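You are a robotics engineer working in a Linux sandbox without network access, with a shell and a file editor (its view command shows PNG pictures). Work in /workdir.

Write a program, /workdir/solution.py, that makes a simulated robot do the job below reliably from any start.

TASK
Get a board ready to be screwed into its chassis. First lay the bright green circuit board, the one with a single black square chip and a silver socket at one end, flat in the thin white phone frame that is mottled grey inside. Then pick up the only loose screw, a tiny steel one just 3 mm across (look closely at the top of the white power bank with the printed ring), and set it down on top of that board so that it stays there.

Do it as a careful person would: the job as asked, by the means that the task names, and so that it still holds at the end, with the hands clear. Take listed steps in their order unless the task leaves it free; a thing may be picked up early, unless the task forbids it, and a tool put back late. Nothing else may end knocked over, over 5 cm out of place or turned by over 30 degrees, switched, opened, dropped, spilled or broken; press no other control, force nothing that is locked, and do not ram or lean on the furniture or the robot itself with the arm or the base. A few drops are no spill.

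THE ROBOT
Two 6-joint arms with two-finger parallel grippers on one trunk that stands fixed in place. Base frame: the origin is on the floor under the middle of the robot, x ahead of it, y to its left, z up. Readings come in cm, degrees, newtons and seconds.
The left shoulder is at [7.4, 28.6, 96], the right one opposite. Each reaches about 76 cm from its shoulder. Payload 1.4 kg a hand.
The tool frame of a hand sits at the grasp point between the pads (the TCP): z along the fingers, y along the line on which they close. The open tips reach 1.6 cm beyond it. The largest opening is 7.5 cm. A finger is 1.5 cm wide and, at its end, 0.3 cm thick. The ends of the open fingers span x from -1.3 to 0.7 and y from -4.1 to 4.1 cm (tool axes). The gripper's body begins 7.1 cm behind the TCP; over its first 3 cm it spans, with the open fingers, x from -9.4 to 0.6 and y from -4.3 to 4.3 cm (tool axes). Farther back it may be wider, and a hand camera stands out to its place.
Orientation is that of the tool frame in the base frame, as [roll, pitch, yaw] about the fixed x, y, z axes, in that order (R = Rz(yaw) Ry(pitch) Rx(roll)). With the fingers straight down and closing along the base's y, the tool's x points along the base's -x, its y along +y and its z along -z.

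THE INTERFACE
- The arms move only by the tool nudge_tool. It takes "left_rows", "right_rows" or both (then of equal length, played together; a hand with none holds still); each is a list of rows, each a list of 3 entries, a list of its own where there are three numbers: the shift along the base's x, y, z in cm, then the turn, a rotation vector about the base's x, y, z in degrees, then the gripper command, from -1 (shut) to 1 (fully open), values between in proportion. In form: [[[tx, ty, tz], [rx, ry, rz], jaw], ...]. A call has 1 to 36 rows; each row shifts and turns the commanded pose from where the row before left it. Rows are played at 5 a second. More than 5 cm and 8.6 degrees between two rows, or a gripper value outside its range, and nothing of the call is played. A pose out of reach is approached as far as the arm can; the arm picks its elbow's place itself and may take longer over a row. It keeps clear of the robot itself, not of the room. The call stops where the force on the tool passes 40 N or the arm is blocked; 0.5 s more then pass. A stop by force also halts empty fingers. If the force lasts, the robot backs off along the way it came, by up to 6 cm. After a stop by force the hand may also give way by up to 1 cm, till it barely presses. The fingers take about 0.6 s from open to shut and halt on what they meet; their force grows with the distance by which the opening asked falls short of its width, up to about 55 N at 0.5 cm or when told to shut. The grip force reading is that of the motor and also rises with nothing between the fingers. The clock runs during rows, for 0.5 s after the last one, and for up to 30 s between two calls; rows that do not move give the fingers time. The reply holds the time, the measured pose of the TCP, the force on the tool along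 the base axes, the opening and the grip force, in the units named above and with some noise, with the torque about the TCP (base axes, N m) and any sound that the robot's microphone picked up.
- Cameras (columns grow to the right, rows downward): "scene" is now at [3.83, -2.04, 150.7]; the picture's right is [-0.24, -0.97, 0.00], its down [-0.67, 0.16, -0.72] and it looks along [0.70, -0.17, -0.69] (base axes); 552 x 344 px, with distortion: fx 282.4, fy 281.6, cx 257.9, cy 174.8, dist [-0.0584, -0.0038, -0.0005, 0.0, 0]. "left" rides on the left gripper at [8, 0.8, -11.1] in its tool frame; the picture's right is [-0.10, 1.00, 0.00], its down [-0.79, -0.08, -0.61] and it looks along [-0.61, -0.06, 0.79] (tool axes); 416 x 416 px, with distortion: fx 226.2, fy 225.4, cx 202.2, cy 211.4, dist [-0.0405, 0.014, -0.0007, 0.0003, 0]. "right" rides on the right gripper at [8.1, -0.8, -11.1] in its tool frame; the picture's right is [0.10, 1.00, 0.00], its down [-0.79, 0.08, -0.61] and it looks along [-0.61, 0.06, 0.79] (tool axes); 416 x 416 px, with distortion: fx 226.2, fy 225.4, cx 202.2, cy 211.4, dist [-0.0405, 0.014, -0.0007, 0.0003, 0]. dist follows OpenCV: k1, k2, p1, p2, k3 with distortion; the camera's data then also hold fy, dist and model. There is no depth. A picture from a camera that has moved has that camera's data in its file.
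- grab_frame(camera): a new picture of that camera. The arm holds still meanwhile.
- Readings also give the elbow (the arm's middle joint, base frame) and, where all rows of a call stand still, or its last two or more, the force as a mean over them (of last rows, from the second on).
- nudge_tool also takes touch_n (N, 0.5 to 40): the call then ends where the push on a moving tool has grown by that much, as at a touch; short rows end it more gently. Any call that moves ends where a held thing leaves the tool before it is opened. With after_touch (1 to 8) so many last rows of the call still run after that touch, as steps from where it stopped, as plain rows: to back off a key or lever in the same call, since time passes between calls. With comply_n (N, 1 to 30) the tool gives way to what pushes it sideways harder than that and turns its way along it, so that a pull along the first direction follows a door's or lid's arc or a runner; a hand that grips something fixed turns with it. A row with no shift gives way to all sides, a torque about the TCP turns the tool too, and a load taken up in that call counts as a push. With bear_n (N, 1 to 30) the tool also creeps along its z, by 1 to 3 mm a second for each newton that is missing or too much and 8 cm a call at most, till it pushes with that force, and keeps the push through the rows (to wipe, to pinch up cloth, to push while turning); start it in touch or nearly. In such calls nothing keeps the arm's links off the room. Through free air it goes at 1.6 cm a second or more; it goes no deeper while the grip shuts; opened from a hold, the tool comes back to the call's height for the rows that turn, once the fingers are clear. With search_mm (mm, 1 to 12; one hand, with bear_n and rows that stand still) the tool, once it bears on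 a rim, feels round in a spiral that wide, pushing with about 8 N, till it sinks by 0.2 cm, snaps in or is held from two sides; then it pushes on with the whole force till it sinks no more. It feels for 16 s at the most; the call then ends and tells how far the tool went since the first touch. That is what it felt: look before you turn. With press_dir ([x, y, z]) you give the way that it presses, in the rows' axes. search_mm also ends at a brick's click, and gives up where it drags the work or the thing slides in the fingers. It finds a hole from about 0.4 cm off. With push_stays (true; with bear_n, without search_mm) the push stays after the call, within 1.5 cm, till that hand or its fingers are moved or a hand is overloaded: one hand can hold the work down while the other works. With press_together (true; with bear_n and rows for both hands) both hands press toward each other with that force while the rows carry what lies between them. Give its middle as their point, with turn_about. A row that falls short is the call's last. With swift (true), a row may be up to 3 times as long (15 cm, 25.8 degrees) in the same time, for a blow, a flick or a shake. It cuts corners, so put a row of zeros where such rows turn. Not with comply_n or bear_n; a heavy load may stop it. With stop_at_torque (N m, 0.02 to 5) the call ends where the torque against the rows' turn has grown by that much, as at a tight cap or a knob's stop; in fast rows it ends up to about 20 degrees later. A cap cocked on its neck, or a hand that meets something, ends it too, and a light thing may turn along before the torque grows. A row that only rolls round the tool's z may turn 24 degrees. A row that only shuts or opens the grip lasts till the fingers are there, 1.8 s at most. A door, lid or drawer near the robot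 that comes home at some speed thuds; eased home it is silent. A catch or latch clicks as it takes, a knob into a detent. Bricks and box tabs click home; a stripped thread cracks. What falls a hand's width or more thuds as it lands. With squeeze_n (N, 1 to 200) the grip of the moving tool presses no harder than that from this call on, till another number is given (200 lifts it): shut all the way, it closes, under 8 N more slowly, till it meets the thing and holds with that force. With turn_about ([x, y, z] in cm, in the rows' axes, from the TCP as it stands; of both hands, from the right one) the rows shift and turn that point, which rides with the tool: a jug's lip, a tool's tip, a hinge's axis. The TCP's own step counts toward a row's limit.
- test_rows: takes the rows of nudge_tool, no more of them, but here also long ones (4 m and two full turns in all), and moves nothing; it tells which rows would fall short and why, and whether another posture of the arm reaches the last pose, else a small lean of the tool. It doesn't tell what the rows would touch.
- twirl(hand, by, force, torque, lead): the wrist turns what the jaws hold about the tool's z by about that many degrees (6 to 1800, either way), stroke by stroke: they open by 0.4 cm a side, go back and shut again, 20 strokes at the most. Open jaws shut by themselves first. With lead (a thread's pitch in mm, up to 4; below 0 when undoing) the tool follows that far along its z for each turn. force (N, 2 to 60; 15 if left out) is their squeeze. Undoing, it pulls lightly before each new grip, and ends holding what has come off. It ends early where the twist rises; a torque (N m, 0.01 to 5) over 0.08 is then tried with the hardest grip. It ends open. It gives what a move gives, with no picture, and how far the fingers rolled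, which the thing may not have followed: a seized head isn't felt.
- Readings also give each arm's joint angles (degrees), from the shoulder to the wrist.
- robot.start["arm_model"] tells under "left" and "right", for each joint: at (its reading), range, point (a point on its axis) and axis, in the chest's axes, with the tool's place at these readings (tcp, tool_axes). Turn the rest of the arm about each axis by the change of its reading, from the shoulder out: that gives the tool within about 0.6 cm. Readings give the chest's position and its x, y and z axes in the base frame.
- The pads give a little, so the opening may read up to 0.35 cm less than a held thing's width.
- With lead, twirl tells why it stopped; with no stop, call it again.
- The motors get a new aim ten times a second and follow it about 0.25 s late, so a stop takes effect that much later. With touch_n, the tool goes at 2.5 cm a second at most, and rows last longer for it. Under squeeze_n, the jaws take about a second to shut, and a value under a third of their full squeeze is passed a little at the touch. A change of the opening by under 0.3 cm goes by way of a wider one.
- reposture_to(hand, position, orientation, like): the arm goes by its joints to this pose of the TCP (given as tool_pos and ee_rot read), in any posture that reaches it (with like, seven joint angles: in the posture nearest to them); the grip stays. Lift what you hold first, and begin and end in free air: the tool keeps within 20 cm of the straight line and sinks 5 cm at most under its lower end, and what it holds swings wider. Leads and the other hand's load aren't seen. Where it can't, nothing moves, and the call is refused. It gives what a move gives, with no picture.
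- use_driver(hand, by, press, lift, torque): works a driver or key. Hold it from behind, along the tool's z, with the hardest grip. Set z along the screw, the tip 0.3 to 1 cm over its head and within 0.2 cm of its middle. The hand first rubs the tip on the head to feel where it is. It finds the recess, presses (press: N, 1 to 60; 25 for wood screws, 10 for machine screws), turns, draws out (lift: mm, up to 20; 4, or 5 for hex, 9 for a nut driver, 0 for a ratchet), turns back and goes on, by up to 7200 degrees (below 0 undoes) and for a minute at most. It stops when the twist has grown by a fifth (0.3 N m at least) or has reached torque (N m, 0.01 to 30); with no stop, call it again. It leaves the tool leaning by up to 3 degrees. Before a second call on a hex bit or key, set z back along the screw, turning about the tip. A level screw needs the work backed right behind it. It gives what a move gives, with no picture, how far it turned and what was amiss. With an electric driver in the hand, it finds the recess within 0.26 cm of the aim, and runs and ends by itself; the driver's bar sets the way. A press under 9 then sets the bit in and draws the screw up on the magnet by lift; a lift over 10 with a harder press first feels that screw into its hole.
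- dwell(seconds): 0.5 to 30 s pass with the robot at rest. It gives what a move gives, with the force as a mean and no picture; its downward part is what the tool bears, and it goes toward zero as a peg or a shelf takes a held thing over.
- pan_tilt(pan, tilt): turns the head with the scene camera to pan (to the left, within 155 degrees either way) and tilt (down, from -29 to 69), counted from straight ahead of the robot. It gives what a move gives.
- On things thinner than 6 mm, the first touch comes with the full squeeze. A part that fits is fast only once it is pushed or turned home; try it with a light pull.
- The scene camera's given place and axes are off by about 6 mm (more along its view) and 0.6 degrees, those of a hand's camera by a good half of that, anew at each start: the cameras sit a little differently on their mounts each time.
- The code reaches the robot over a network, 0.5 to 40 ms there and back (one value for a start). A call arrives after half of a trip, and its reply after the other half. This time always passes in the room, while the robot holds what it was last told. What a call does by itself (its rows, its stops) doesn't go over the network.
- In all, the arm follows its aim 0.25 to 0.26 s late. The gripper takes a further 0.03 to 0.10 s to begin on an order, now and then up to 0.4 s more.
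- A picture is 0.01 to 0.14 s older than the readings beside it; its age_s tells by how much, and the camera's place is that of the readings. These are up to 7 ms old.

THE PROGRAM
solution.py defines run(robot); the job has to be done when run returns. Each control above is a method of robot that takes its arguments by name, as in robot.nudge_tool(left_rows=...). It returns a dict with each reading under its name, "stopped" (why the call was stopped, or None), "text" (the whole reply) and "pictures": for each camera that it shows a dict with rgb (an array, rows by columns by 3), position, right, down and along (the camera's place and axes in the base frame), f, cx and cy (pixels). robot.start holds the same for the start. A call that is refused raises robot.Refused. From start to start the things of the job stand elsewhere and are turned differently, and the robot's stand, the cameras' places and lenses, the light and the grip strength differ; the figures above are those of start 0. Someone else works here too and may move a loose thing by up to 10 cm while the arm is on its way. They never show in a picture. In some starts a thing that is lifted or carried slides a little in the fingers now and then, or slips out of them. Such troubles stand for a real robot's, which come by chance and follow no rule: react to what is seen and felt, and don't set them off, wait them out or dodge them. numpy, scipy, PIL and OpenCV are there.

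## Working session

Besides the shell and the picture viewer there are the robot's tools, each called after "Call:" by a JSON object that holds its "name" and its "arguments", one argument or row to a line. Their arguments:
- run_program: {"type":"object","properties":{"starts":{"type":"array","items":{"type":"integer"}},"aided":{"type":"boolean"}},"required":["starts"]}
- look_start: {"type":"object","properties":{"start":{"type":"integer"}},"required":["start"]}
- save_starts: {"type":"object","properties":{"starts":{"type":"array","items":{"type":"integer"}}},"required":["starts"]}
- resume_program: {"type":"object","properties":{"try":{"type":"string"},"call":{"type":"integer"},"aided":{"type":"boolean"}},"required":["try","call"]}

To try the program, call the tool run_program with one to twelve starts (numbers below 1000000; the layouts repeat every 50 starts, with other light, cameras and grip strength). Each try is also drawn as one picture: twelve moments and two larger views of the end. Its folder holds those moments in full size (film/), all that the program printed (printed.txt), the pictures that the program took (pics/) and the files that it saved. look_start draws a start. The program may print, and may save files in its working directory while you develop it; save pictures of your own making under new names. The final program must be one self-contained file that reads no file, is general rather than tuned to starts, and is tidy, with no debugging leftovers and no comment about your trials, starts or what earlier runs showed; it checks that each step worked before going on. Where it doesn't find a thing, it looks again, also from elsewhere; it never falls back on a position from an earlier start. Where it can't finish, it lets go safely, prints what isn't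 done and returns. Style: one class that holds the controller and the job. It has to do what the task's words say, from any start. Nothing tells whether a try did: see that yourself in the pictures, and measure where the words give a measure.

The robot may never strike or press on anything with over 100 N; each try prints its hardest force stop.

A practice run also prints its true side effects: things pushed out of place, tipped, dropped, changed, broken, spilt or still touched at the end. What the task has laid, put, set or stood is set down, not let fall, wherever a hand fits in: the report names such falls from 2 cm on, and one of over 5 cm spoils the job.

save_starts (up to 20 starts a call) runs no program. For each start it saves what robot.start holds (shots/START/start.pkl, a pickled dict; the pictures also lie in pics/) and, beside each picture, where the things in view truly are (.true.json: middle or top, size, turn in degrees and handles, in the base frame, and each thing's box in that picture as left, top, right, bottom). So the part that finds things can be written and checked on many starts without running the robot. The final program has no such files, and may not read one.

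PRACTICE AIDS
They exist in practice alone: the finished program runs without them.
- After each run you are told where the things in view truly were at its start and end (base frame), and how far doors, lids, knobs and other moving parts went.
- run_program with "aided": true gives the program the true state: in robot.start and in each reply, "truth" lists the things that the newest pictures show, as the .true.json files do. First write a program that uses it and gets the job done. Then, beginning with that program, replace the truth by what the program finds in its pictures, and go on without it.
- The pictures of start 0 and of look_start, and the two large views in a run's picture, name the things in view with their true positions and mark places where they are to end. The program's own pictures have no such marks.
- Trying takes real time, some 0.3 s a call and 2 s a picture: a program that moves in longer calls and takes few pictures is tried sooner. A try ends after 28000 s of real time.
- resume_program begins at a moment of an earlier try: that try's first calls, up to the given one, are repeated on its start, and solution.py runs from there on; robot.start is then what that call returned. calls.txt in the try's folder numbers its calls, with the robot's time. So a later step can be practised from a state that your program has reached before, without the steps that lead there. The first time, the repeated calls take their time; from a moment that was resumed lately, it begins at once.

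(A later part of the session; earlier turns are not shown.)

View /workdir/view/a.png

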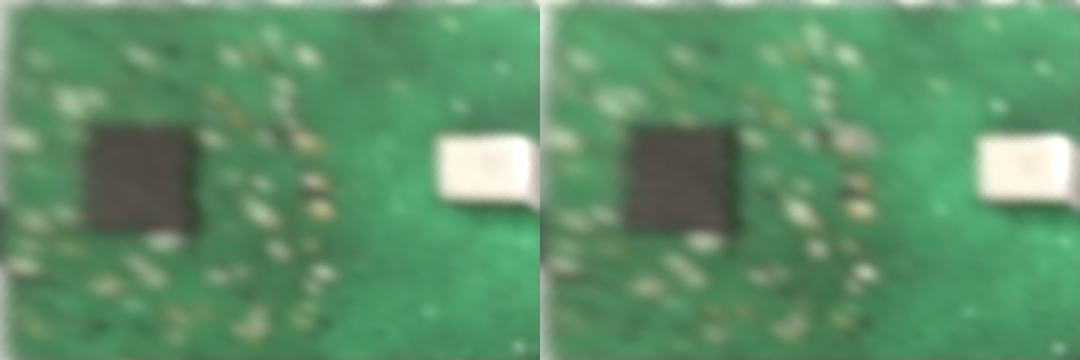

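```bash
cd /workdir && cat build.sh && wc -l src/*.py && cat src/a_head.py src/b_kin.py
```

```text
#!/bin/bash
cd /workdir; cat src/[a-g]_*.py "$@" > solution.py; python3 -m py_compile solution.py
  133 src/a_head.py
  261 src/b_kin.py
  194 src/c_vis.py
  100 src/d_find.py
   75 src/dev.py
  149 src/e_board.py
  250 src/f_screw.py
   46 src/g_job.py
 1208 total
"""Lay the green board in the phone frame, then set the loose screw down on the board.

Lengths are in cm and angles in degrees. A pose is a 4 x 4 matrix in the base frame, and the
pose of a hand is taken midway between the ends of its fingers. The arms' readings are off by
some degrees, so every close look at a thing that lies flat also tells how the hand truly stands.
"""
import itertools
from contextlib import suppress
from types import SimpleNamespace

import cv2
import numpy as np
from scipy.ndimage import map_coordinates, median_filter
from scipy.optimize import least_squares
from scipy.spatial.transform import Rotation

HANDS = ("left", "right")
JOINTS = [0, 1, 3, 4, 5, 6]
BENCH_HEIGHT = 76.0
TIP_BEYOND_TCP = 1.6
WIDEST_OPENING = 7.5
TIP_CORNERS = np.array([[0.6, 0, 0], [-0.46, 0, 0]])
POISE_HEIGHT = 1.2
CARRY_HEIGHT = 79.6
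STEEPEST_LEAN = 47
CELL = 0.05

BOARD = SimpleNamespace(name="board", length=9.0, width=6.0, height=0.16, corner=0.4)
SOCKET = SimpleNamespace(foot=(3.8, 0, 0.16), length=1.35, width=1.0)
CHIP = (-2.6, 0, 0.25)
FRAME = SimpleNamespace(name="frame", length=14.9, width=7.3, height=0.6, corner=1.4)
BANK = SimpleNamespace(name="power bank", length=19.0, width=8.0, height=1.8, corner=1.4)
BUTTON_CORNERS = np.array([[-8.1, -2.5, 1.8], [8.1, 2.5, 1.8]])
# The fingers let go of the screw by a hair only: on opening wider they would drag the board along.
SCREW = SimpleNamespace(name="screw", width=0.3, height=0.3, squeeze=8, opening=3.0, parting=0.7)
# Spots on the board for the screw, each with a cost; the plain field before the socket is best.
SCREW_SPOTS = {(2, 0): 0, (2.1, 1.2): 1, (2.1, -1.2): 1, (0, 0): 2, (-0.3, 1.4): 3, (-0.3, -1.4): 3, (-2.6, 0): 5}

# Outline of a finger as its own hand's camera sees it; y counts from the finger's pad.
FINGER = np.array([
    [-3.41, 0.0, -4.19], [-2.24, 0.0, -2.30], [-1.13, 0.0, -0.80], [-0.46, 0.0, -0.15],
    [0.64, 0.0, -0.16], [0.5, 0.35, 0.0], [0.5, 0.53, -1.02], [0.5, 0.82, -2.64],
    [0.5, 1.64, -4.62], [0.5, 2.36, -6.35]])


def pose(position=(0, 0, 0), turn=(0, 0, 0)):
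    """The pose with this position and rotation vector."""
    matrix = np.eye(4)
    matrix[:3, :3] = cv2.Rodrigues(np.radians(np.asarray(turn, float)))[0]
    matrix[:3, 3] = position
    return matrix


def turn_of(matrix):
    return Rotation.from_matrix(matrix[:3, :3]).as_rotvec(degrees=True)


def yaw_of(matrix):
    return np.degrees(np.arctan2(matrix[1, 0], matrix[0, 0]))


def wrap(angle, period=360):
    return (angle + period / 2) % period - period / 2


def inverse(matrix):
    return np.linalg.inv(matrix)


def apply(matrix, points):
    return np.asarray(points, float) @ matrix[:3, :3].T + matrix[:3, 3]


def about(point, turn):
    """The motion that turns everything about this point."""
    return pose(point, turn) @ pose(-np.asarray(point, float))


def raised(matrix, height):
    return pose((0, 0, height)) @ matrix


def hand_pose(point, yaw=0.0, lean=0.0):
    """Fingers down on the point with the camera facing along yaw; lean swings the wrist back."""
    return pose(point, (0, 0, yaw)) @ pose(turn=(0, 180 - lean, 0))


def resting_pose(point, yaw, lean):
    """Like hand_pose, but resting at the point's height, with the part of the pads that comes lowest around it."""
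    hand = hand_pose(point, yaw, lean) @ pose((-0.15 - lean / 130, 0, 0))
    return raised(hand, point[2] - apply(hand, TIP_CORNERS)[:, 2].min())


def distance_outside(thing, place, points):
    """How far points lie outside a thing's outline, seen from above; negative inside it."""
    beyond = np.abs(apply(inverse(place), points)[..., :2]) - [thing.length / 2, thing.width / 2] + thing.corner
    return np.linalg.norm(beyond.clip(0), axis=-1) + beyond.max(-1).clip(max=0) - thing.corner


def blur(image, sigma):
    return cv2.GaussianBlur(image.astype(np.float32), (0, 0), sigma / CELL)


def grow(image, radius):
    disc = cv2.getStructuringElement(cv2.MORPH_ELLIPSE, (2 * round(radius / CELL) + 1,) * 2)
    return cv2.dilate(image.astype(np.float32), disc).astype(image.dtype)


def around(image, radius):
    """The highest value on a circle round each cell."""
    cells = round(radius / CELL)
    circle = cv2.circle(np.zeros((2 * cells + 3,) * 2, np.uint8), (cells + 1, cells + 1), cells, 1, 2)
    return cv2.dilate(image.astype(np.float32), circle)


def other_hand(hand):
    return HANDS[1 - HANDS.index(hand)]


def require(condition, trouble):
    if not condition:
        raise RuntimeError(trouble)


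class Job:
    def __init__(self, robot):
        self.robot = robot
        self.state = robot.start
        self.arms = {hand: self.describe_arm(hand) for hand in HANDS}
        self.places, self.doubted_places = {}, []
        self.board_view = self.bare_view = None
        self.screw, self.support, self.misses = None, None, []

    # ------------------------------------------------------------------ kinematics

    def describe_arm(self, hand):
        start = self.robot.start
        model = start["arm_model"][hand]
        chest = np.array(start["chest position"])
        axes = np.array(model["axis"])[JOINTS]
        tool = pose(chest + model["tcp"], turn_of(np.array(model["tool_axes"]).T))
        return SimpleNamespace(
            at=np.array(model["at"])[JOINTS], range=np.array(model["range"])[JOINTS],
            points=np.array(model["point"])[JOINTS] + chest,
            axes=axes / np.linalg.norm(axes, axis=1, keepdims=True),
            tip=tool @ pose((0, 0, TIP_BEYOND_TCP)), aim=self.reading(hand), jaw=1.0,
            mount=inverse(self.reading(hand)) @ self.camera_pose(start["pictures"][hand]),
            mount_shift=np.zeros(3), errors=[], load=None, taken_at=None, shut_reading=0.0)

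    def reading(self, hand):
        turn = Rotation.from_euler("xyz", self.state[hand + "_ee_rot"], degrees=True)
        tool = pose(self.state[hand + "_tool_pos"], turn.as_rotvec(degrees=True))
        return tool @ pose((0, 0, TIP_BEYOND_TCP))

    def error_near(self, hand, point):
        """The tilt and the height that the hand's readings lack there, going by the looks taken nearest."""
        samples = [(1e-9, np.zeros(4))] + [(1 / (np.linalg.norm(place - point) ** 4 + 50), error)
                                           for place, error in self.arms[hand].errors]
        return sum(weight * error for weight, error in samples) / sum(weight for weight, _ in samples)

    def as_true(self, hand, read):
        error = self.error_near(hand, read[:3, 3])
        return raised(about(read[:3, 3], error[:3]) @ read, error[3])

    def as_read(self, hand, true):
        error = self.error_near(hand, true[:3, 3])
        return raised(about(true[:3, 3], -error[:3]) @ true, -error[3])

    def where(self, hand):
        return self.as_true(hand, self.reading(hand))

    def forward(self, hand, angles):
        """The hand's pose at these joint angles, and its Jacobian."""
        arm = self.arms[hand]
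        chain, axes, points = np.eye(4), [], []
        for axis, point, change in zip(arm.axes, arm.points, angles - arm.at):
            axes.append(chain[:3, :3] @ axis)
            points.append(apply(chain, point))
            chain = chain @ about(point, axis * change)
        tip = chain @ arm.tip
        return tip, np.vstack([np.cross(axes, tip[:3, 3] - np.array(points)).T, np.array(axes).T])

    def solve(self, hand, target, margin=1.0):
        """Joint angles for a pose that keep a margin from the stops and from a straight elbow."""
        arm = self.arms[hand]
        low, high = arm.range[:, 0] + margin, arm.range[:, 1] - margin
        low[2] = 18 + 3 * margin
        offset = target[:2, 3] - arm.points[0, :2]
        bearing = np.degrees(np.arctan2(offset[1], offset[0]))
        roll = wrap(np.degrees(np.arctan2(-target[0, 1], target[1, 1])) - bearing)
        angles = np.array([bearing * arm.axes[0, 2], 45, 75, 50, 90, -roll * arm.axes[0, 2]])
        weight = np.array([1, 1, 1, 20, 20, 20.0])
        previous = np.inf
        for step in range(40):
            angles = np.clip(angles, low, high)
            tip, jacobian = self.forward(hand, angles)
            error = weight * np.r_[target[:3, 3] - tip[:3, 3], np.radians(turn_of(target @ inverse(tip)))]
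            size = np.linalg.norm(error)
            if size < 0.01:
                return angles
            if step > 5 and size > 0.95 * previous:
                break
            previous, jacobian = size, jacobian * weight[:, None]
            change = np.degrees(np.linalg.solve(jacobian.T @ jacobian + 0.3 * np.eye(6), jacobian.T @ error))
            angles = angles + change * min(1, 30 / np.abs(change).max())
        return None

    def reaches(self, hand, target, margin=4.0):
        return self.solve(hand, self.as_read(hand, target), margin) is not None

    def bearing(self, hand, point):
        offset = point - self.arms[hand].points[0]
        return np.degrees(np.arctan2(offset[1], offset[0]))

    def stretch(self, hand, point):
        return np.linalg.norm((point - self.arms[hand].points[0])[:2])

    def nearer_hand(self, point):
        return min(HANDS, key=lambda hand: self.stretch(hand, point))

    def swung(self, hand, start, height):
        """The pose after a turn of the shoulder alone that lifts the hand by this height."""
        angles = self.solve(hand, start, 0)
        twist = self.forward(hand, self.joint_angles(hand) if angles is None else angles)[1][:, 1]
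        twist = twist * height / twist[2]
        return pose(twist[:3]) @ about(start[:3, 3], np.degrees(twist[3:])) @ start

    def above(self, hand, target, height):
        """A pose this far over the target; close to it, one that keeps the elbow as it will be down there."""
        if height > 3 and self.reaches(hand, raised(target, height)):
            return raised(target, height)
        return self.as_true(hand, self.swung(hand, self.as_read(hand, target), height))

    # ------------------------------------------------------------------ motion

    def play(self, hand, path, speed=15.0, rest=1, **options):
        """Lead the hand's aim through these poses (as read), at most at this speed in cm/s."""
        arm = self.arms[hand]
        rows = []
        for target in path:
            shift = (target - arm.aim) @ [0, 0, -TIP_BEYOND_TCP, 1]
            turn = turn_of(target @ inverse(arm.aim))
            count = int(np.ceil(max(5 * np.linalg.norm(shift) / speed, np.linalg.norm(turn) / 8, 1e-6)))
            rows += [[(shift[:3] / count).tolist(), (turn / count).tolist(), arm.jaw]] * count
            arm.aim = target
        rows += [[[0, 0, 0], [0, 0, 0], arm.jaw]] * rest
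        told = ""
        for first in range(0, len(rows), 36):
            self.state = self.robot.nudge_tool(**{hand + "_rows": rows[first:first + 36]}, **options)
            told += self.state["text"]
            if self.state["stopped"]:
                break
        if "left the tool" in told:
            arm.load = None
        if self.state["stopped"] or "now the measured" in told:
            arm.aim = self.reading(hand)
        elif "out of reach" in told:
            self.reset_aim(hand)
        require(not self.state["stopped"], f"the {hand} hand stopped: {self.state['stopped']}")

    def reset_aim(self, hand):
        """After a move that fell short, make the hand aim where it is."""
        here = self.reading(hand)
        self.state = self.robot.reposture_to(hand=hand, position=self.state[hand + "_tool_pos"],
                                             orientation=self.state[hand + "_ee_rot"],
                                             like=self.state[hand + "_joint angles"])
        self.arms[hand].aim = here

    def set_jaw(self, hand, opening, **options):
        self.arms[hand].jaw = 2 * opening / WIDEST_OPENING - 1
        self.play(hand, [], rest=3, **options)

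    def joint_angles(self, hand):
        return np.array(self.state[hand + "_joint angles"])[JOINTS]

    def travel(self, hand, target):
        """Go to a pose in free air by way of the joints, not under the straight line, nor over it with a load."""
        arm = self.arms[hand]
        goal = self.as_read(hand, target)
        end = self.solve(hand, goal)
        require(end is not None, f"the {hand} hand can't reach its goal")
        begin, height = self.joint_angles(hand), arm.aim[2, 3]
        count = int(np.abs(end - begin).max() / 5) + 1
        path = []
        for share in np.arange(1, count) / count:
            waypoint = self.forward(hand, begin + share * (end - begin))[0]
            lack = height + share * (goal[2, 3] - height) - waypoint[2, 3]
            path.append(raised(waypoint, lack if arm.load else max(0, lack)))
        self.play(hand, path + [goal], speed=9 if arm.load else 18, rest=3)
        require(np.linalg.norm((goal - self.reading(hand))[:3, 3]) < 3.5, f"the {hand} hand fell short of its goal")

    def approach(self, hand, target, heights, sight):
        """Come down over a target by stages; at each, sight() tells anew where it is, till it stays put."""
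        heights = list(heights)
        for _ in range(len(heights) + 5):
            expected = self.as_read(hand, target)
            self.travel(hand, self.above(hand, target, heights[0]))
            target = sight()
            if np.linalg.norm((self.as_read(hand, target) - expected)[:3, 3]) < 0.3 * heights[0]:
                heights.pop(0)
            if not heights:
                return target
        require(False, f"the {hand} hand's target doesn't stay put")

    def land(self, hand, target, tolerance, depth, sight=None):
        """Bring the hand down on a surface, again till it rests within tolerance along and across its fingers."""
        drift = np.zeros(3)
        for _ in range(5):
            aim = pose(-drift) @ self.as_read(hand, target)
            self.poise(hand, aim, min(tolerance) / 2)
            self.touch_down(hand, aim[2, 3] - depth)
            drift += 0.7 * ((self.reading(hand) - aim)[:3, 3] * [1, 1, 0] - drift)
            target = sight() if sight else target
            miss = (self.where(hand) - target)[:2, 3]
            across = target[:2, 1] / np.linalg.norm(target[:2, 1])
            if abs(miss @ [across[1], -across[0]]) < tolerance[0] and abs(miss @ across) < tolerance[1]:
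                return
            self.lift(hand, POISE_HEIGHT)
        require(False, f"the {hand} hand doesn't come down where it should")

    def poise(self, hand, goal, tolerance):
        """Settle a shoulder's turn above the goal; a fading wiggle frees the joints from their friction."""
        aim = self.swung(hand, goal, POISE_HEIGHT)
        for _ in range(4):
            angles = self.solve(hand, aim, 0)
            require(angles is not None, f"the {hand} hand can't reach down there")
            wiggle = [angles + np.array([0.5, 0, -1.1, 0.7, 0.6, 0.7]) * (-1) ** k * (1 - k / 8) for k in range(8)]
            self.play(hand, [aim] * 3 + [self.forward(hand, each)[0] for each in wiggle] + [aim], speed=6)
            here = self.reading(hand)
            landing = self.swung(hand, here, goal[2, 3] - here[2, 3])
            shift, turn = (goal - landing)[:3, 3], turn_of(goal @ inverse(landing))
            if np.linalg.norm(shift) < tolerance and np.linalg.norm(turn) < 5 * tolerance:
                return
            aim = pose(0.7 * shift) @ about(aim[:3, 3], 0.7 * turn) @ aim

    def touch_down(self, hand, floor):
        """Lower the hand by the shoulder till it reads this height or trails its aim more than friction explains."""
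        arm = self.arms[hand]
        step = POISE_HEIGHT
        for _ in range(20):
            self.play(hand, [self.swung(hand, arm.aim, -step)], speed=2.5)
            here = self.reading(hand)
            lever = np.linalg.norm(here[:2, 3] - arm.points[0, :2])
            if here[2, 3] < floor:
                return
            if here[2, 3] - arm.aim[2, 3] > lever * np.radians(1.5):
                self.play(hand, [self.swung(hand, here, -lever * np.radians(0.6))])
                return
            step = np.clip(here[2, 3] - floor, 0.2, 0.35)
        require(False, f"the {hand} hand found no surface under it")

    def lift(self, hand, height):
        self.play(hand, [self.swung(hand, self.reading(hand), height + 0.7)], speed=4)

    def rise(self, hand, height=CARRY_HEIGHT):
        lack = height - self.where(hand)[2, 3]
        if lack > 0.5:
            self.lift(hand, lack)

    def grasp(self, hand, thing):
        """Shut the fingers on the thing between them and lift it."""
        arm = self.arms[hand]
        with suppress(RuntimeError):
            self.set_jaw(hand, 0, squeeze_n=thing.squeeze)
        arm.load, arm.taken_at = thing, self.where(hand)
        if self.state["stopped"] or not self.holds(hand):
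            self.release(hand)
            require(False, f"the fingers missed the {thing.name}")
        self.rise(hand)

    def gripped_width(self, hand):
        return self.state[hand + "_opening"] - self.arms[hand].shut_reading

    def holds(self, hand):
        load = self.arms[hand].load
        return (load is not None and self.state[hand + "_finger_force"] > 1.5
                and 0.93 * load.width - 0.38 < self.gripped_width(hand) < load.width + 0.4)

    def release(self, hand):
        arm = self.arms[hand]
        self.set_jaw(hand, arm.load.parting)
        arm.load = None
        self.lift(hand, 3)

    def park(self, hand):
        require(not self.holds(hand), f"the {hand} hand still holds something")
        if self.arms[hand].jaw < 1:
            self.rise(hand)
            self.set_jaw(hand, WIDEST_OPENING)
        target = hand_pose((27, 40 if hand == "left" else -42, 93))
        if np.linalg.norm((target - self.where(hand))[:3, 3]) > 4:
            self.rise(hand, BENCH_HEIGHT + 7)
            self.travel(hand, target)
```

```bash
cd /workdir && cat src/f_screw.py src/g_job.py
```

```text
    # ------------------------------------------------------------------ seeing the screw

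    def chart(self, view, place, length, width):
        """A picture redrawn as seen from straight above, on a level patch around a pose."""
        x, y = np.meshgrid(np.arange(-length / 2, length / 2, CELL), np.arange(-width / 2, width / 2, CELL))
        points = apply(place, np.stack([x, y, 0 * x], -1))
        pixels = self.project(view, points).astype(np.float32)
        rgb = cv2.remap(view.rgb, pixels, None, cv2.INTER_CUBIC).clip(0)
        red, green, blue = np.log(rgb + 20).transpose(2, 0, 1)
        return SimpleNamespace(points=points, rgb=rgb, red=red, green=green, blue=blue,
                               known=self.sample(view.free, pixels) > 0.99)

    @staticmethod
    def marks(image, known, fine=0.09, coarse=0.4):
        """What stands out from its surroundings at about the screw's size."""
        sharp, soft = (blur(image * known, sigma) / (blur(known, sigma) + 1e-6) for sigma in (fine, coarse))
        return (sharp - soft) * known

    def specks_on_bank(self, view):
        """How like the screw each spot is: darker than the case but warmer than its print, or a flaw in the display."""
        bank = self.places[BANK.name]
        chart = self.chart(view, raised(bank, BANK.height + SCREW.height / 2), BANK.length + 1, BANK.width + 1)
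        known = chart.known & (distance_outside(BANK, bank, chart.points) < 0)
        for corner in apply(bank, BUTTON_CORNERS):
            known &= np.linalg.norm(chart.points - corner, axis=-1) > 1.1
        require(known.mean() > 0.1, "the power bank is out of view")
        shade = blur(chart.green * known, 0.1)
        black = known & (blur(chart.green, 0.15) < np.median(shade[known]) - 1.3)
        dim = chart.green * known < grow(shade, 0.75) - 0.45
        white = ~grow(~known | black | (blur(dim, 0.4) > 0.35), 0.25)
        warm, dark = self.marks(chart.red - chart.blue, white), -self.marks(chart.green, white)
        score = warm - dark * (warm * dark).sum() / (dark * dark).sum()
        score = score / (1.48 * np.median(np.abs(score[white]))) * np.clip(dark / 0.15, 0, 1)
        score = score - 0.6 * around(score, 0.75).clip(0)
        level = np.where(grow(~known, 0.3), 1, chart.rgb.mean(-1) / np.median(chart.rgb[white]))
        flaw = np.abs(blur(level - median_filter(level, (round(0.85 / CELL), 1)), 0.08))
        strip = cv2.erode(black.astype(np.uint8), np.ones((round(1.5 / CELL), round(0.4 / CELL))))
        display = (cv2.dilate(strip, np.ones((round(2.1 / CELL), round(1.6 / CELL)))) > 0) & ~grow(~known, 0.65)
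        return chart.points, np.where(display, 70 * flaw, score)

    def specks_on_bench(self, view, centre, radius):
        """How like the screw each spot is: paler than the plain brown wood all round it."""
        chart = self.chart(view, pose((*centre[:2], BENCH_HEIGHT + SCREW.height / 4)), 2 * radius, 2 * radius)
        clear, rays = ~grow(~chart.known, 0.5), view.camera[:3, 3] - chart.points
        for thing, share in itertools.product((BANK, FRAME), (0, 0.5, 1)):
            crossings = chart.points + rays * share * thing.height / rays[..., 2:]
            clear &= distance_outside(thing, self.places[thing.name], crossings) > 0.3
        require(clear.mean() > 0.1, "the bench is out of view")
        warm, pale = blur(chart.red - chart.blue, 0.15), blur(chart.blue, 0.08)
        foreign = (np.abs(warm / np.median(warm[clear]) - 1) > 0.5) & clear
        plain = clear & (around(foreign, 0.75) == 0) & (blur(foreign, 1.0) < 0.1)
        plain &= np.abs(chart.points - centre)[..., :2].max(-1) < radius - 0.7
        return chart.points, 50 * (pale - around(pale, 0.6)) * plain

    def specks_on_board(self):
        """How like the screw each spot of the board is: paler than before the screw was touched."""
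        images, known = [], True
        for view in (self.bare_view, self.board_view):
            chart = self.chart(view, raised(view.board, BOARD.height), BOARD.length, BOARD.width)
            known &= chart.known & (distance_outside(BOARD, view.board, chart.points) < -0.25)
            images.append(chart.red - chart.green / 2)
        before, after = (self.marks(image, known, 0.11, 0.6) for image in images)
        warp = np.eye(2, 3, dtype=np.float32)
        with suppress(cv2.error):
            warp = cv2.findTransformECC(after, before, warp, cv2.MOTION_AFFINE)[1]
        before = cv2.warpAffine(before, warp, before.shape[::-1], flags=cv2.INTER_LINEAR | cv2.WARP_INVERSE_MAP)
        return chart.points, 40 * (after - 1.3 * grow(before, 0.1).clip(0)) * ~grow(~known, 0.1)

    def orient(self, view, *things):
        """Correct a view by those of these things that it shows well enough."""
        for thing in things:
            with suppress(RuntimeError):
                self.spot(view, thing, radius=0)
        return view

    def search_bank(self, along):
        bank = self.places[BANK.name]
        hand, facing = self.nearer_hand(bank[:3, 3]), wrap(yaw_of(bank) - 90, 180)
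        self.inspect(hand, BANK, facing, 18)
        ahead = apply(pose(self.places[BANK.name][:3, 3], (0, 0, facing)), (5, along, BANK.height + 3))
        self.travel(hand, resting_pose(ahead, facing + 2 * along, 34))
        return BANK, *self.specks_on_bank(self.orient(self.look(hand), BANK))

    def search_board(self, _):
        require(self.board_is_seated(), "the board has left its seat")
        return BOARD, *self.specks_on_board()

    def search_bench(self, point):
        hand = self.nearer_hand(point)
        self.park(other_hand(hand))
        self.travel(hand, self.viewpoint(hand, point))
        return None, *self.specks_on_bench(self.orient(self.look(hand), BANK, FRAME), point, 7.5)

    def find_screw(self):
        """Search outward from where the screw was last, till a speck leaves no doubt; else take the likeliest."""
        def gap(thing, point):
            return distance_outside(thing, self.places[thing.name], point)

        last = self.screw if self.bare_view else self.places[BANK.name][:3, 3]
        searches = [(gap(BANK, last) + abs(along) / 10, self.search_bank, along) for along in (0, -5, 5)]
        if self.bare_view:
            searches.append((gap(FRAME, last), self.search_board, None))
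        for step in itertools.product(range(-33, 34, 11), repeat=2):
            point = np.r_[last[:2] + step, BENCH_HEIGHT]
            if min(np.hypot(*step), gap(BANK, point) + 5, gap(FRAME, point) + 5) < 16:
                searches.append((np.hypot(*step) + 1, self.search_bench, point))
        best, found = 6, None
        for _, search, where in sorted(searches, key=lambda entry: entry[0]):
            with suppress(RuntimeError):
                support, points, score = search(where)
                for miss in self.misses:
                    score = score * np.where(np.linalg.norm((points - miss)[..., :2], axis=-1) < 0.7, 0.8, 1)
                if score.max() > best:
                    best, found = score.max(), (points[np.unravel_index(score.argmax(), score.shape)], support)
            if best > 9:
                break
        require(found, "the screw is nowhere to be seen")
        point, self.support = found
        self.screw = np.r_[point[:2], BENCH_HEIGHT + (self.support.height if self.support else 0)]

    def nearest_speck(self, view, radius):
        """The likeliest speck within this radius of the screw's last place, and its score."""
        if self.support:
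            points, score = self.specks_on_bank(self.orient(view, BANK))
        else:
            points, score = self.specks_on_bench(self.orient(view, BANK, FRAME), self.screw, 5)
        distance = np.linalg.norm((points - self.screw)[..., :2], axis=-1)
        score = score * (0.5 + 0.5 * np.exp(-distance ** 2 / 0.8)) * (distance < radius)
        return points[np.unravel_index(score.argmax(), score.shape)], score.max()

    def sight_screw(self, view, touching):
        """Find the screw again close to its last place; fingers that touch tell the surface's true height."""
        found, score = self.nearest_speck(view, 3.5)
        require(score > 4, "the screw is no longer where it was")
        self.screw = np.r_[found[:2], self.screw[2]]
        if touching:
            ray = view.camera[:3, 3] - found
            found = found + ray * (apply(view.hand, TIP_CORNERS)[:, 2].min() - self.screw[2]) / ray[2]
        return np.r_[found[:2], self.screw[2]]

    # ------------------------------------------------------------------ moving the screw

    def crowding(self, target):
        """How far the open fingertips intrude on the bank's button or, down on the bench, on the things there."""
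        tips = apply(target, list(itertools.product((-0.5, 0.7), np.linspace(-0.6, 0.6, 7) * SCREW.opening, [0])))
        gaps = [np.linalg.norm((tips - corner)[:, :2], axis=1) - 0.8
                for corner in apply(self.places[BANK.name], BUTTON_CORNERS)]
        gaps += [distance_outside(thing, self.places[thing.name], tips) for thing in (BANK, FRAME)
                 if distance_outside(thing, self.places[thing.name], target[:3, 3]) > 0]
        return max(0, 0.4 - np.min(gaps))

    def stance(self, hand, point, least_lean=8):
        """The easiest way for the fingertips to rest around a point, and its cost."""
        best = SimpleNamespace(cost=np.inf, lean=np.inf)
        if not self.reaches(hand, resting_pose(point, self.bearing(hand, point), STEEPEST_LEAN), 3):
            return best
        for cost, turn, lean in sorted((0.3 * lean + abs(turn) / 10, turn, lean) for turn in range(-90, 91, 15)
                                       for lean in range(max(8, least_lean), STEEPEST_LEAN, 2)):
            yaw = self.bearing(hand, point) + turn
            target = resting_pose(point, yaw, lean)
            cost += 40 * self.crowding(target)
            if cost < best.cost:
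                cost += self.strain(hand, target, 3)
                if cost < best.cost:
                    best = SimpleNamespace(cost=cost, yaw=yaw, lean=lean)
        return best

    def relay_spot(self):
        """A free spot on the bench beyond the bank's end, in the bank's axes, that both hands reach with ease."""
        def awkwardness(spot):
            point = apply(self.places[BANK.name], spot)
            gap = min(distance_outside(thing, self.places[thing.name], point) for thing in (BANK, FRAME))
            return max(self.stretch(hand, point) for hand in HANDS) + 10 * max(0, 4 - gap)

        return min(itertools.product(range(-22, 23, 2), range(-6, 7, 2), [0]), key=awkwardness)

    def plan_screw(self):
        """The hand that takes the screw and where it puts it: on the board, or on the bench for the other hand.

        Fingers that lean far tend to flick the screw away, so a hand that would have to lets the other bring it.
        """
        leans = {hand: self.stance(hand, self.screw).lean for hand in HANDS}
        plans = []
        for hand, (spot, cost) in itertools.product(HANDS, SCREW_SPOTS.items()):
            put = self.stance(hand, apply(self.places[BOARD.name], (*spot, BOARD.height)))
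            plans.append((cost + put.cost + 12 * (leans[hand] > 20), hand, (*spot, BOARD.height), put.lean))
        cost, hand, spot, lean = min(plans)
        require(cost < np.inf, "the board is out of reach")
        if leans[hand] > max(20, leans[other_hand(hand)] + 8):
            return other_hand(hand), BANK, self.relay_spot(), 0
        return hand, BOARD, spot, lean

    def pick_screw(self, hand, least_lean):
        """Close in by sight till the fingertips rest on either side of the screw, and lift it."""
        def sight(touching=False):
            return resting_pose(self.sight_screw(self.look(hand), touching), stance.yaw, stance.lean)

        self.park(other_hand(hand))
        if self.support:
            self.inspect(hand, self.support)
        stance = self.stance(hand, self.screw, least_lean)
        require(stance.cost < np.inf, "the screw is out of reach")
        self.misses.append(self.screw)
        self.set_jaw(hand, SCREW.opening)
        target = self.approach(hand, resting_pose(self.screw, stance.yaw, stance.lean), (3,), sight)
        require(self.crowding(target) < 0.8, "the fingers have no room around the screw")
        self.land(hand, target, (0.2, 0.5), 0.8, lambda: sight(True))
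        self.set_jaw(hand, 0.9)
        self.grasp(hand, SCREW)
        if self.gripped_width(hand) < SCREW.width / 2 and self.nearest_speck(self.look(hand), 1.5)[1] > 7:
            self.release(hand)
            require(False, "the screw stayed behind")
        self.misses.pop()
        return stance.lean

    def put_screw(self, hand, thing, spot, least_lean):
        """Carry the screw low over the bench, set the fingertips down on a spot in a thing's axes and let go."""
        def target():
            return resting_pose(apply(self.places[thing.name], spot), stance.yaw, stance.lean)

        def sight():
            with suppress(RuntimeError):
                self.spot(self.look(hand), FRAME if thing is BOARD else thing)
            return target()

        stance = self.stance(hand, apply(self.places[thing.name], spot), least_lean)
        require(stance.cost < np.inf, "the place for the screw is out of reach")
        self.land(hand, self.approach(hand, target(), (2.5,), sight), (0.6, 0.6), 0.8)
        self.release(hand)

    def move_screw(self):
        hand, thing, spot, lean = self.plan_screw()
        if thing is BOARD and hand != self.board_view.name:
            self.inspect(hand, FRAME)
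        self.bare_view = self.bare_view or self.board_view
        lean = self.pick_screw(hand, lean - 28)
        try:
            self.put_screw(hand, thing, spot, lean - 10)
        finally:
            if not self.holds(hand):
                self.screw, self.support = self.where(hand)[:3, 3], None

    def set_screw(self):
        for _ in range(3):
            self.find_screw()
            if self.support is BOARD:
                return
            self.move_screw()
        require(False, "the screw keeps ending up elsewhere")

    # ------------------------------------------------------------------ the job

    def get_ready(self):
        """Learn how each camera sits and what each gripper reads when it is shut on nothing."""
        for hand in HANDS:
            self.calibrate_mount(hand, self.robot.start["pictures"][hand])
            self.set_jaw(hand, 0, squeeze_n=SCREW.squeeze)
            self.arms[hand].shut_reading = self.state[hand + "_opening"]
            self.set_jaw(hand, WIDEST_OPENING)

    def let_go(self):
        """Put whatever a hand still holds back where it was taken from, and lift the hands off the work."""
        for hand, arm in self.arms.items():
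            self.rise(hand)
            if self.holds(hand):
                self.travel(hand, self.above(hand, arm.taken_at, 3))
                self.land(hand, arm.taken_at, (1.5, 1.5), 0.1)
                self.release(hand)
            arm.load = None

    def withdraw(self):
        self.let_go()
        for hand in HANDS:
            self.park(hand)

    def attempt(self, steps, tries):
        """Carry out steps in order, starting afresh whenever a check fails; tells how many are done."""
        for _ in range(tries):
            done = 0
            try:
                self.let_go()
                for step in steps:
                    step()
                    done += 1
                break
            except (RuntimeError, self.robot.Refused) as trouble:
                print(f"Starting afresh: {trouble}.")
        return done

    def run(self):
        self.attempt([self.get_ready], 3)
        done = self.attempt([self.lay_board, self.set_screw], 20)
        for part in ("the board isn't laid in the frame", "the screw isn't set on the board")[done:]:
            print(f"Not done: {part}.")
        self.attempt([self.withdraw], 3)
```

```bash
cd /workdir && cat src/c_vis.py src/d_find.py
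```

```text
    # ------------------------------------------------------------------ pictures

    @staticmethod
    def camera_pose(picture):
        axes = np.array([picture["right"], picture["down"], picture["along"]]).T
        return pose(picture["position"], turn_of(axes))

    @staticmethod
    def project(view, points):
        local = apply(inverse(view.camera), points)
        x, y = (local[..., i] / np.maximum(local[..., 2], 1e-3) for i in (0, 1))
        x, y = np.clip(x, -1.6, 1.6), np.clip(y, -1.6, 1.6)
        lens, r2 = view.lens, x * x + y * y
        k1, k2, p1, p2, k3 = lens["dist"]
        radial = 1 + r2 * (k1 + r2 * (k2 + r2 * k3))
        return np.stack([lens["cx"] + lens["f"] * (x * radial + 2 * p1 * x * y + p2 * (r2 + 2 * x * x)),
                         lens["cy"] + lens["fy"] * (y * radial + p1 * (r2 + 2 * y * y) + 2 * p2 * x * y)], -1)

    @staticmethod
    def sample(image, pixels, mode="constant"):
        return map_coordinates(image, [pixels[..., 1], pixels[..., 0]], order=1, mode=mode)

    def view_of(self, camera, picture):
        """A picture with its camera's true pose and the pixels that the hand itself leaves free."""
        rgb = picture["rgb"].astype(np.float32)
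        view = SimpleNamespace(name=camera, lens=picture, rgb=rgb, camera=self.camera_pose(picture),
                               free=np.ones(rgb.shape[:2], np.float32))
        view.pivot = view.camera[:3, 3]
        smooth = cv2.GaussianBlur(rgb, (0, 0), 0.8)
        view.green = np.clip((smooth[..., 1] - smooth[..., ::2].max(-1)) / (0.12 * smooth[..., 1] + 3), 0, 1)
        view.brown = cv2.dilate((smooth[..., 0] - smooth[..., 2]) / (smooth[..., 0] + 15), np.ones((3, 3)))
        if camera in HANDS:
            arm = self.arms[camera]
            view.hand = self.as_true(camera, view.camera @ inverse(arm.mount))
            view.camera = view.hand @ pose(arm.mount_shift) @ arm.mount
            view.pivot = view.hand[:3, 3]
            for finger in self.finger_outlines(camera):
                self.hide(view, apply(view.hand, finger), 2)
            rack = [[0.6, y, z] for z, ys in ((-6.3, (-7, 0, 7)), (-11, (7, 0, -7))) for y in ys]
            self.hide(view, apply(view.hand, rack), 2)
        return view

    def look(self, camera):
        return self.view_of(camera, self.robot.grab_frame(camera=camera)["pictures"][camera])

    def hide(self, view, polygon, margin):
        pixels = [np.round(self.project(view, polygon)).astype(np.int32)]
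        cv2.fillPoly(view.free, pixels, 0)
        cv2.polylines(view.free, pixels, True, 0, 2 * margin + 1)

    def finger_outlines(self, hand):
        finger = FINGER + [0, self.state[hand + "_opening"] / 2, 0]
        return finger, finger * [1, -1, 1]

    def find_edges(self, view, points, directions, strength, reach):
        """Across each point of an outline, the subpixel place where strength(profile) peaks."""
        pixels = self.project(view, points)
        along = self.project(view, points + 0.01 * directions) - pixels
        normals = along[:, ::-1] * [1, -1] / (np.linalg.norm(along, axis=1, keepdims=True) + 1e-12)
        steps = np.arange(-reach - 1, reach + 1.01, 0.25)
        lines = pixels[:, None] + normals[:, None] * steps[:, None]
        profile = np.stack([self.sample(view.rgb[..., i], lines) for i in range(3)], -1)
        jump = strength(profile[:, :-8], profile[:, 8:], np.stack([lines[:, :-8], lines[:, 8:]]))
        steps = steps[4:-4]
        peak = jump.max(1)
        weight = np.clip(jump - peak[:, None] / 2, 0, None) * (np.abs(steps - steps[jump.argmax(1), None]) < 2.5)
        offsets = (weight * steps).sum(1) / (weight.sum(1) + 1e-9)
        return pixels + normals * offsets[:, None], normals, peak

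    def calibrate_mount(self, hand, picture):
        """Find how the camera sits on the hand from where it sees the open fingers."""
        arm = self.arms[hand]
        points, directions = [], []
        for finger in self.finger_outlines(hand):
            for a, b in zip(finger[:-1], finger[1:]):
                for share in np.arange(0.1, 1, 0.2):
                    points.append(a + share * (b - a))
                    directions.append(b - a)
        points, directions = np.array(points), np.array(directions)
        view = SimpleNamespace(lens=picture, rgb=cv2.GaussianBlur(picture["rgb"].astype(np.float32), (0, 0), 0.7))

        def contrast(inner, outer, _):
            change = inner - outer
            return np.hypot(change.mean(-1), 2.5 * (change[..., 0] - change[..., 2]))

        def misses(shift):
            view.camera = pose(shift) @ arm.mount
            return ((self.project(view, points) - edges) * normals).sum(1)[peak > 14]

        best = np.inf
        for across in ((0, 0, 0), (0.4, 0, 0.3), (-0.4, 0, -0.3), (0, 0.4, 0), (0, -0.4, 0)):
            shift = np.array(across, float)
            for reach in (8, 5, 3, 3):
                view.camera = pose(shift) @ arm.mount
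                edges, normals, peak = self.find_edges(view, points, directions, contrast, reach)
                shift = least_squares(lambda s: np.r_[misses(s), s], shift, loss="cauchy", f_scale=0.5).x
            cost = -np.exp(-misses(shift) ** 2).sum()
            if cost < best:
                best, arm.mount_shift = cost, shift

    @staticmethod
    def rim_of(thing, height=0.0):
        corners = np.array([[1, 1], [-1, 1], [-1, -1], [1, -1]]) * [thing.length / 2, thing.width / 2]
        return np.c_[corners, np.full(4, height)]

    def fit_outline(self, view, thing, guess, slack=(2.0, 0.5), reaches=(8, 4, 2, 2)):
        """Fit a thing's pose to its outline; slack is how far its tilt and height may differ from the guess."""
        corners = self.rim_of(thing)
        points, directions = [], []
        for a, b in zip(corners, np.roll(corners, -1, 0)):
            length = np.linalg.norm(b - a)
            for distance in np.linspace(thing.corner, length - thing.corner, 24):
                points.append(a + (b - a) * distance / length)
                directions.append((b - a) / length)
        points, directions = np.array(points), np.array(directions)
        inside = self.project(view, apply(guess, 0.6 * points + [0, 0, thing.height]))
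        green = np.median(self.sample(view.rgb[..., 1], inside, "nearest"))
        tint = np.percentile(self.sample(view.brown, inside, "nearest"), 35)

        def step_out(outer, inner, lines):
            if thing is BOARD:
                jump = (inner - outer) @ [-1, 1, 0] / (0.07 * green + 3)
            else:
                wood = np.percentile(outer[..., 0], 20, axis=1, keepdims=True)
                jump = (inner - outer) @ [-0.6, 0, 1] / (0.1 * wood + 2)
                jump = jump * (self.sample(view.brown, 1.5 * lines[0] - 0.5 * lines[1]) > tint + 0.09)
                white = inner.min(-1)
                rim = (white - outer.min(-1)) / 10 * (white / white.max(1, keepdims=True).clip(1)) ** 5
                jump = np.where(faces_camera[:, None] & (reach < 9), rim, jump)
            return np.where((self.sample(view.free, lines) > 0.99).all(0), jump, 0)

        def moved(change):
            return pose(change[3:]) @ about(view.pivot, change[:3]) @ guess

        def misses(change):
            return ((self.project(view, apply(moved(change), points)) - edges) * normals).sum(1)

        change = np.zeros(6)
        for reach in reaches:
            eye = apply(inverse(moved(change)), view.camera[:3, 3])
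            faces_camera = np.cross(eye - points, directions)[:, 2] > 0
            points[:, 2] = np.where(faces_camera & (thing is BOARD), 0, thing.height)
            edges, normals, peak = self.find_edges(view, apply(moved(change), points),
                                                   directions @ moved(change)[:3, :3].T, step_out, reach)
            found = peak > 1
            if found.sum() < 12:
                return None
            prior = 0.8 / np.array([slack[0], slack[0], 60, 30, 30, slack[1]])
            fit = least_squares(lambda c: np.r_[misses(c)[found], c * prior], change,
                                loss="soft_l1" if reach > 2 else "cauchy", f_scale=0.5)
            change = fit.x
        pixels = self.project(view, apply(moved(change), points))
        visible = self.sample(cv2.erode(view.free, np.ones((5, 5))), pixels) > 0.99
        if thing is not BOARD:
            visible &= self.sample(view.green, pixels) < 0.9
        good = found & visible & (np.abs(misses(change)) < 1.0)
        return SimpleNamespace(pose=moved(change), support=good.sum() / max(visible.sum(), 1), seen=good.mean(),
                               sides=good.reshape(4, -1).sum(1), edges=edges[good],
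                               strain=np.abs(change[[0, 1, 5]] / [slack[0], slack[0], slack[1]]).max())

    def guess_places(self, view, thing, centre, radius, base, count=4):
        """The likeliest poses of a thing, from a picture redrawn as seen from straight above."""
        cell = 0.35
        steps = np.arange(-radius - thing.length / 2, radius + thing.length / 2, cell)
        x, y = np.meshgrid(centre[0] + steps, centre[1] + steps)
        pixels = self.project(view, np.stack([x, y, np.full_like(x, base + thing.height / 2)], -1))
        known = self.sample(view.free, pixels) > 0.99
        if known.sum() < 100:
            return []
        rgb = np.stack([self.sample(view.rgb[..., i], pixels) for i in range(3)], -1)
        alike = self.sample(view.green, pixels)
        if thing is not BOARD:
            wood = np.percentile(rgb[..., 2][known], 35)
            pale = np.clip((rgb.min(-1) / (wood + 1) - 1.25) / 0.6, 0, 1)
            alike = np.maximum(pale, alike) if thing is FRAME else pale
        evidence = np.where(known, alike - 0.5, 0).astype(np.float32)
        span = np.arange(-int(thing.length * 0.6 / cell) - 3, int(thing.length * 0.6 / cell) + 4) * cell
        u, v = np.meshgrid(span, span)
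        yaws, scores = np.arange(0, 180, 6), []
        for yaw in np.radians(yaws):
            outside = np.maximum(np.abs(u * np.cos(yaw) + v * np.sin(yaw)) - thing.length / 2,
                                 np.abs(v * np.cos(yaw) - u * np.sin(yaw)) - thing.width / 2)
            inner, ring = outside < -0.2, (outside > 0.3) & (outside < 1.5)
            kernel = (inner / inner.sum() - ring / ring.sum()).astype(np.float32)
            scores.append(cv2.filter2D(evidence, -1, kernel, borderType=cv2.BORDER_CONSTANT))
        score, yaw = np.max(scores, 0), yaws[np.argmax(scores, 0)]
        score[np.hypot(x - centre[0], y - centre[1]) > radius] = 0
        guesses = []
        while len(guesses) < count and score.max() > 0.3:
            best = np.unravel_index(score.argmax(), score.shape)
            guesses.append((score[best], pose((x[best], y[best], base), (0, 0, yaw[best]))))
            score[np.hypot(x - x[best], y - y[best]) < 4] = 0
        return guesses

    # ------------------------------------------------------------------ finding things

    def survey(self):
        """With both hands out of the way, note where the head camera sees the three things."""
        for hand in HANDS:
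            self.park(hand)
        self.places.pop(BOARD.name, None)
        for pan, tilt in ((-4, 54), (-25, 60), (18, 60), (-4, 42)):
            self.state = self.robot.pan_tilt(pan=pan, tilt=tilt)
            view = self.look("scene")
            for thing in (BANK, FRAME, BOARD):
                ranked = []
                for score, guess in self.guess_places(view, thing, (52, -4), 42, BENCH_HEIGHT):
                    view.pivot = guess[:3, 3]
                    fit = self.fit_outline(view, thing, guess, (0.3, 0.3), (3, 2, 2))
                    if score > 0.6 and fit and fit.support > 0.78 and (fit.strain < 15 or thing is BOARD):
                        ranked.append((score + fit.support - fit.strain / 200, guess[:3, 3], yaw_of(fit.pose)))
                if ranked:
                    _, position, yaw = max(ranked, key=lambda entry: entry[0])
                    self.places[thing.name] = pose(position, (0, 0, yaw))
                    if thing is BOARD:
                        self.places[BOARD.name] = self.socket_ahead(view, self.places[BOARD.name])
                    if thing is BANK:
                        self.hide(view, apply(self.places[BANK.name], self.rim_of(BANK, 1.0)), 0)
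            missing = [thing.name for thing in (BANK, FRAME, BOARD) if thing.name not in self.places]
            if not missing:
                return
        require(False, "not found on the bench: " + ", ".join(missing))

    def best_fit(self, view, thing, guess, slack, radius=13.0):
        """The best fit of a thing's outline at or around a guess, facing the same way, or None."""
        others = self.guess_places(view, thing, guess[:2, 3], radius, guess[2, 3], 2) if radius else []
        rival = FRAME if thing is BANK else BANK
        guesses = [guess] + [other for _, other in others
                             if distance_outside(rival, self.places[rival.name], other[:3, 3]) > 0]
        fits = [self.fit_outline(view, thing, each, slack, reaches)
                for each in guesses for reaches in ((5, 3, 2, 2), (24, 14, 8, 5, 3, 2))]

        def credible(fit):
            if np.linalg.norm((fit.pose - guess)[:3, 3]) < 0.7 and fit.strain < 1.5:
                return fit.support > 0.5 and fit.seen > 0.2
            return fit.support > 0.75 and fit.seen > 0.3 and fit.strain < 4 and (fit.sides > 4).sum() >= 3

        fits = [fit for fit in fits if fit and credible(fit)]
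        for fit in fits:
            fit.pose = fit.pose @ pose(turn=(0, 0, 180 * (fit.pose[:3, 0] @ guess[:3, 0] < 0)))
        return max(fits, key=lambda fit: fit.seen + fit.support - 0.03 * fit.strain, default=None)

    def spot(self, view, thing, radius=13.0):
        """Find a flat-lying thing in a hand's picture, and learn from it how the hand truly stands."""
        arm = self.arms[view.name]
        last = self.places[thing.name]
        known = any(np.linalg.norm(place - view.pivot) < 10 for place, _ in arm.errors)
        fit = self.best_fit(view, thing, raised(last, BENCH_HEIGHT - last[2, 3]),
                            (1.5, 0.5) if known else (4.0, 1.2), radius)
        require(fit, f"the {view.name} hand's camera doesn't find the {thing.name}")
        tilt = np.degrees(np.cross(fit.pose[:3, 2], [0, 0, 1]))
        levelling = about(view.pivot, tilt)
        sag = BENCH_HEIGHT - (levelling @ fit.pose)[2, 3]
        levelling = raised(levelling, sag)
        error = self.error_near(view.name, view.pivot) + np.r_[tilt, sag]
        view.camera, view.hand = levelling @ view.camera, levelling @ view.hand
        view.pivot = view.hand[:3, 3]
        arm.errors = [entry for entry in arm.errors if np.linalg.norm(entry[0] - view.pivot) > 9]
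        arm.errors.append((view.pivot, error))
        place = levelling @ fit.pose
        self.shift_thing(thing, pose(place[:3, 3], (0, 0, yaw_of(place))))
        return self.places[thing.name]

    def shift_thing(self, thing, place):
        """Note a thing's new place; what lies on it goes along."""
        last = self.places[thing.name]
        if thing is self.support:
            self.screw = apply(place @ inverse(last), self.screw)
        if thing is FRAME and distance_outside(FRAME, last, self.places[BOARD.name][:3, 3]) < 0:
            self.places[BOARD.name] = place @ inverse(last) @ self.places[BOARD.name]
        self.places[thing.name] = place

    def viewpoint(self, hand, point, yaw=None, least_lean=18):
        """A pose within reach that has the point well in view, a little way ahead of the fingers."""
        bearing = self.bearing(hand, point)
        for facing in (bearing if yaw is None else yaw, bearing):
            for lean in range(least_lean, 52, 4):
                target = hand_pose(point, facing, lean) @ pose((-1.5, 0, -8))
                if self.reaches(hand, target, 7):
                    return target
        require(False, f"the {hand} hand can't get a view there")

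    def inspect(self, hand, thing, yaw=None, least_lean=14):
        """Take a good look at a thing from above, moving again if it isn't where it was thought to be."""
        self.park(other_hand(hand))
        for turn in (0, 0, 25, -25):
            point = np.r_[self.places[thing.name][:2, 3], BENCH_HEIGHT + thing.height]
            facing = (self.bearing(hand, point) if yaw is None else yaw) + turn
            self.travel(hand, self.viewpoint(hand, point, facing, least_lean))
            view = self.look(hand)
            with suppress(RuntimeError):
                if np.linalg.norm(self.spot(view, thing)[:2, 3] - point[:2]) < 2.5:
                    return view
        require(False, f"the {hand} hand's camera doesn't find the {thing.name}")
```

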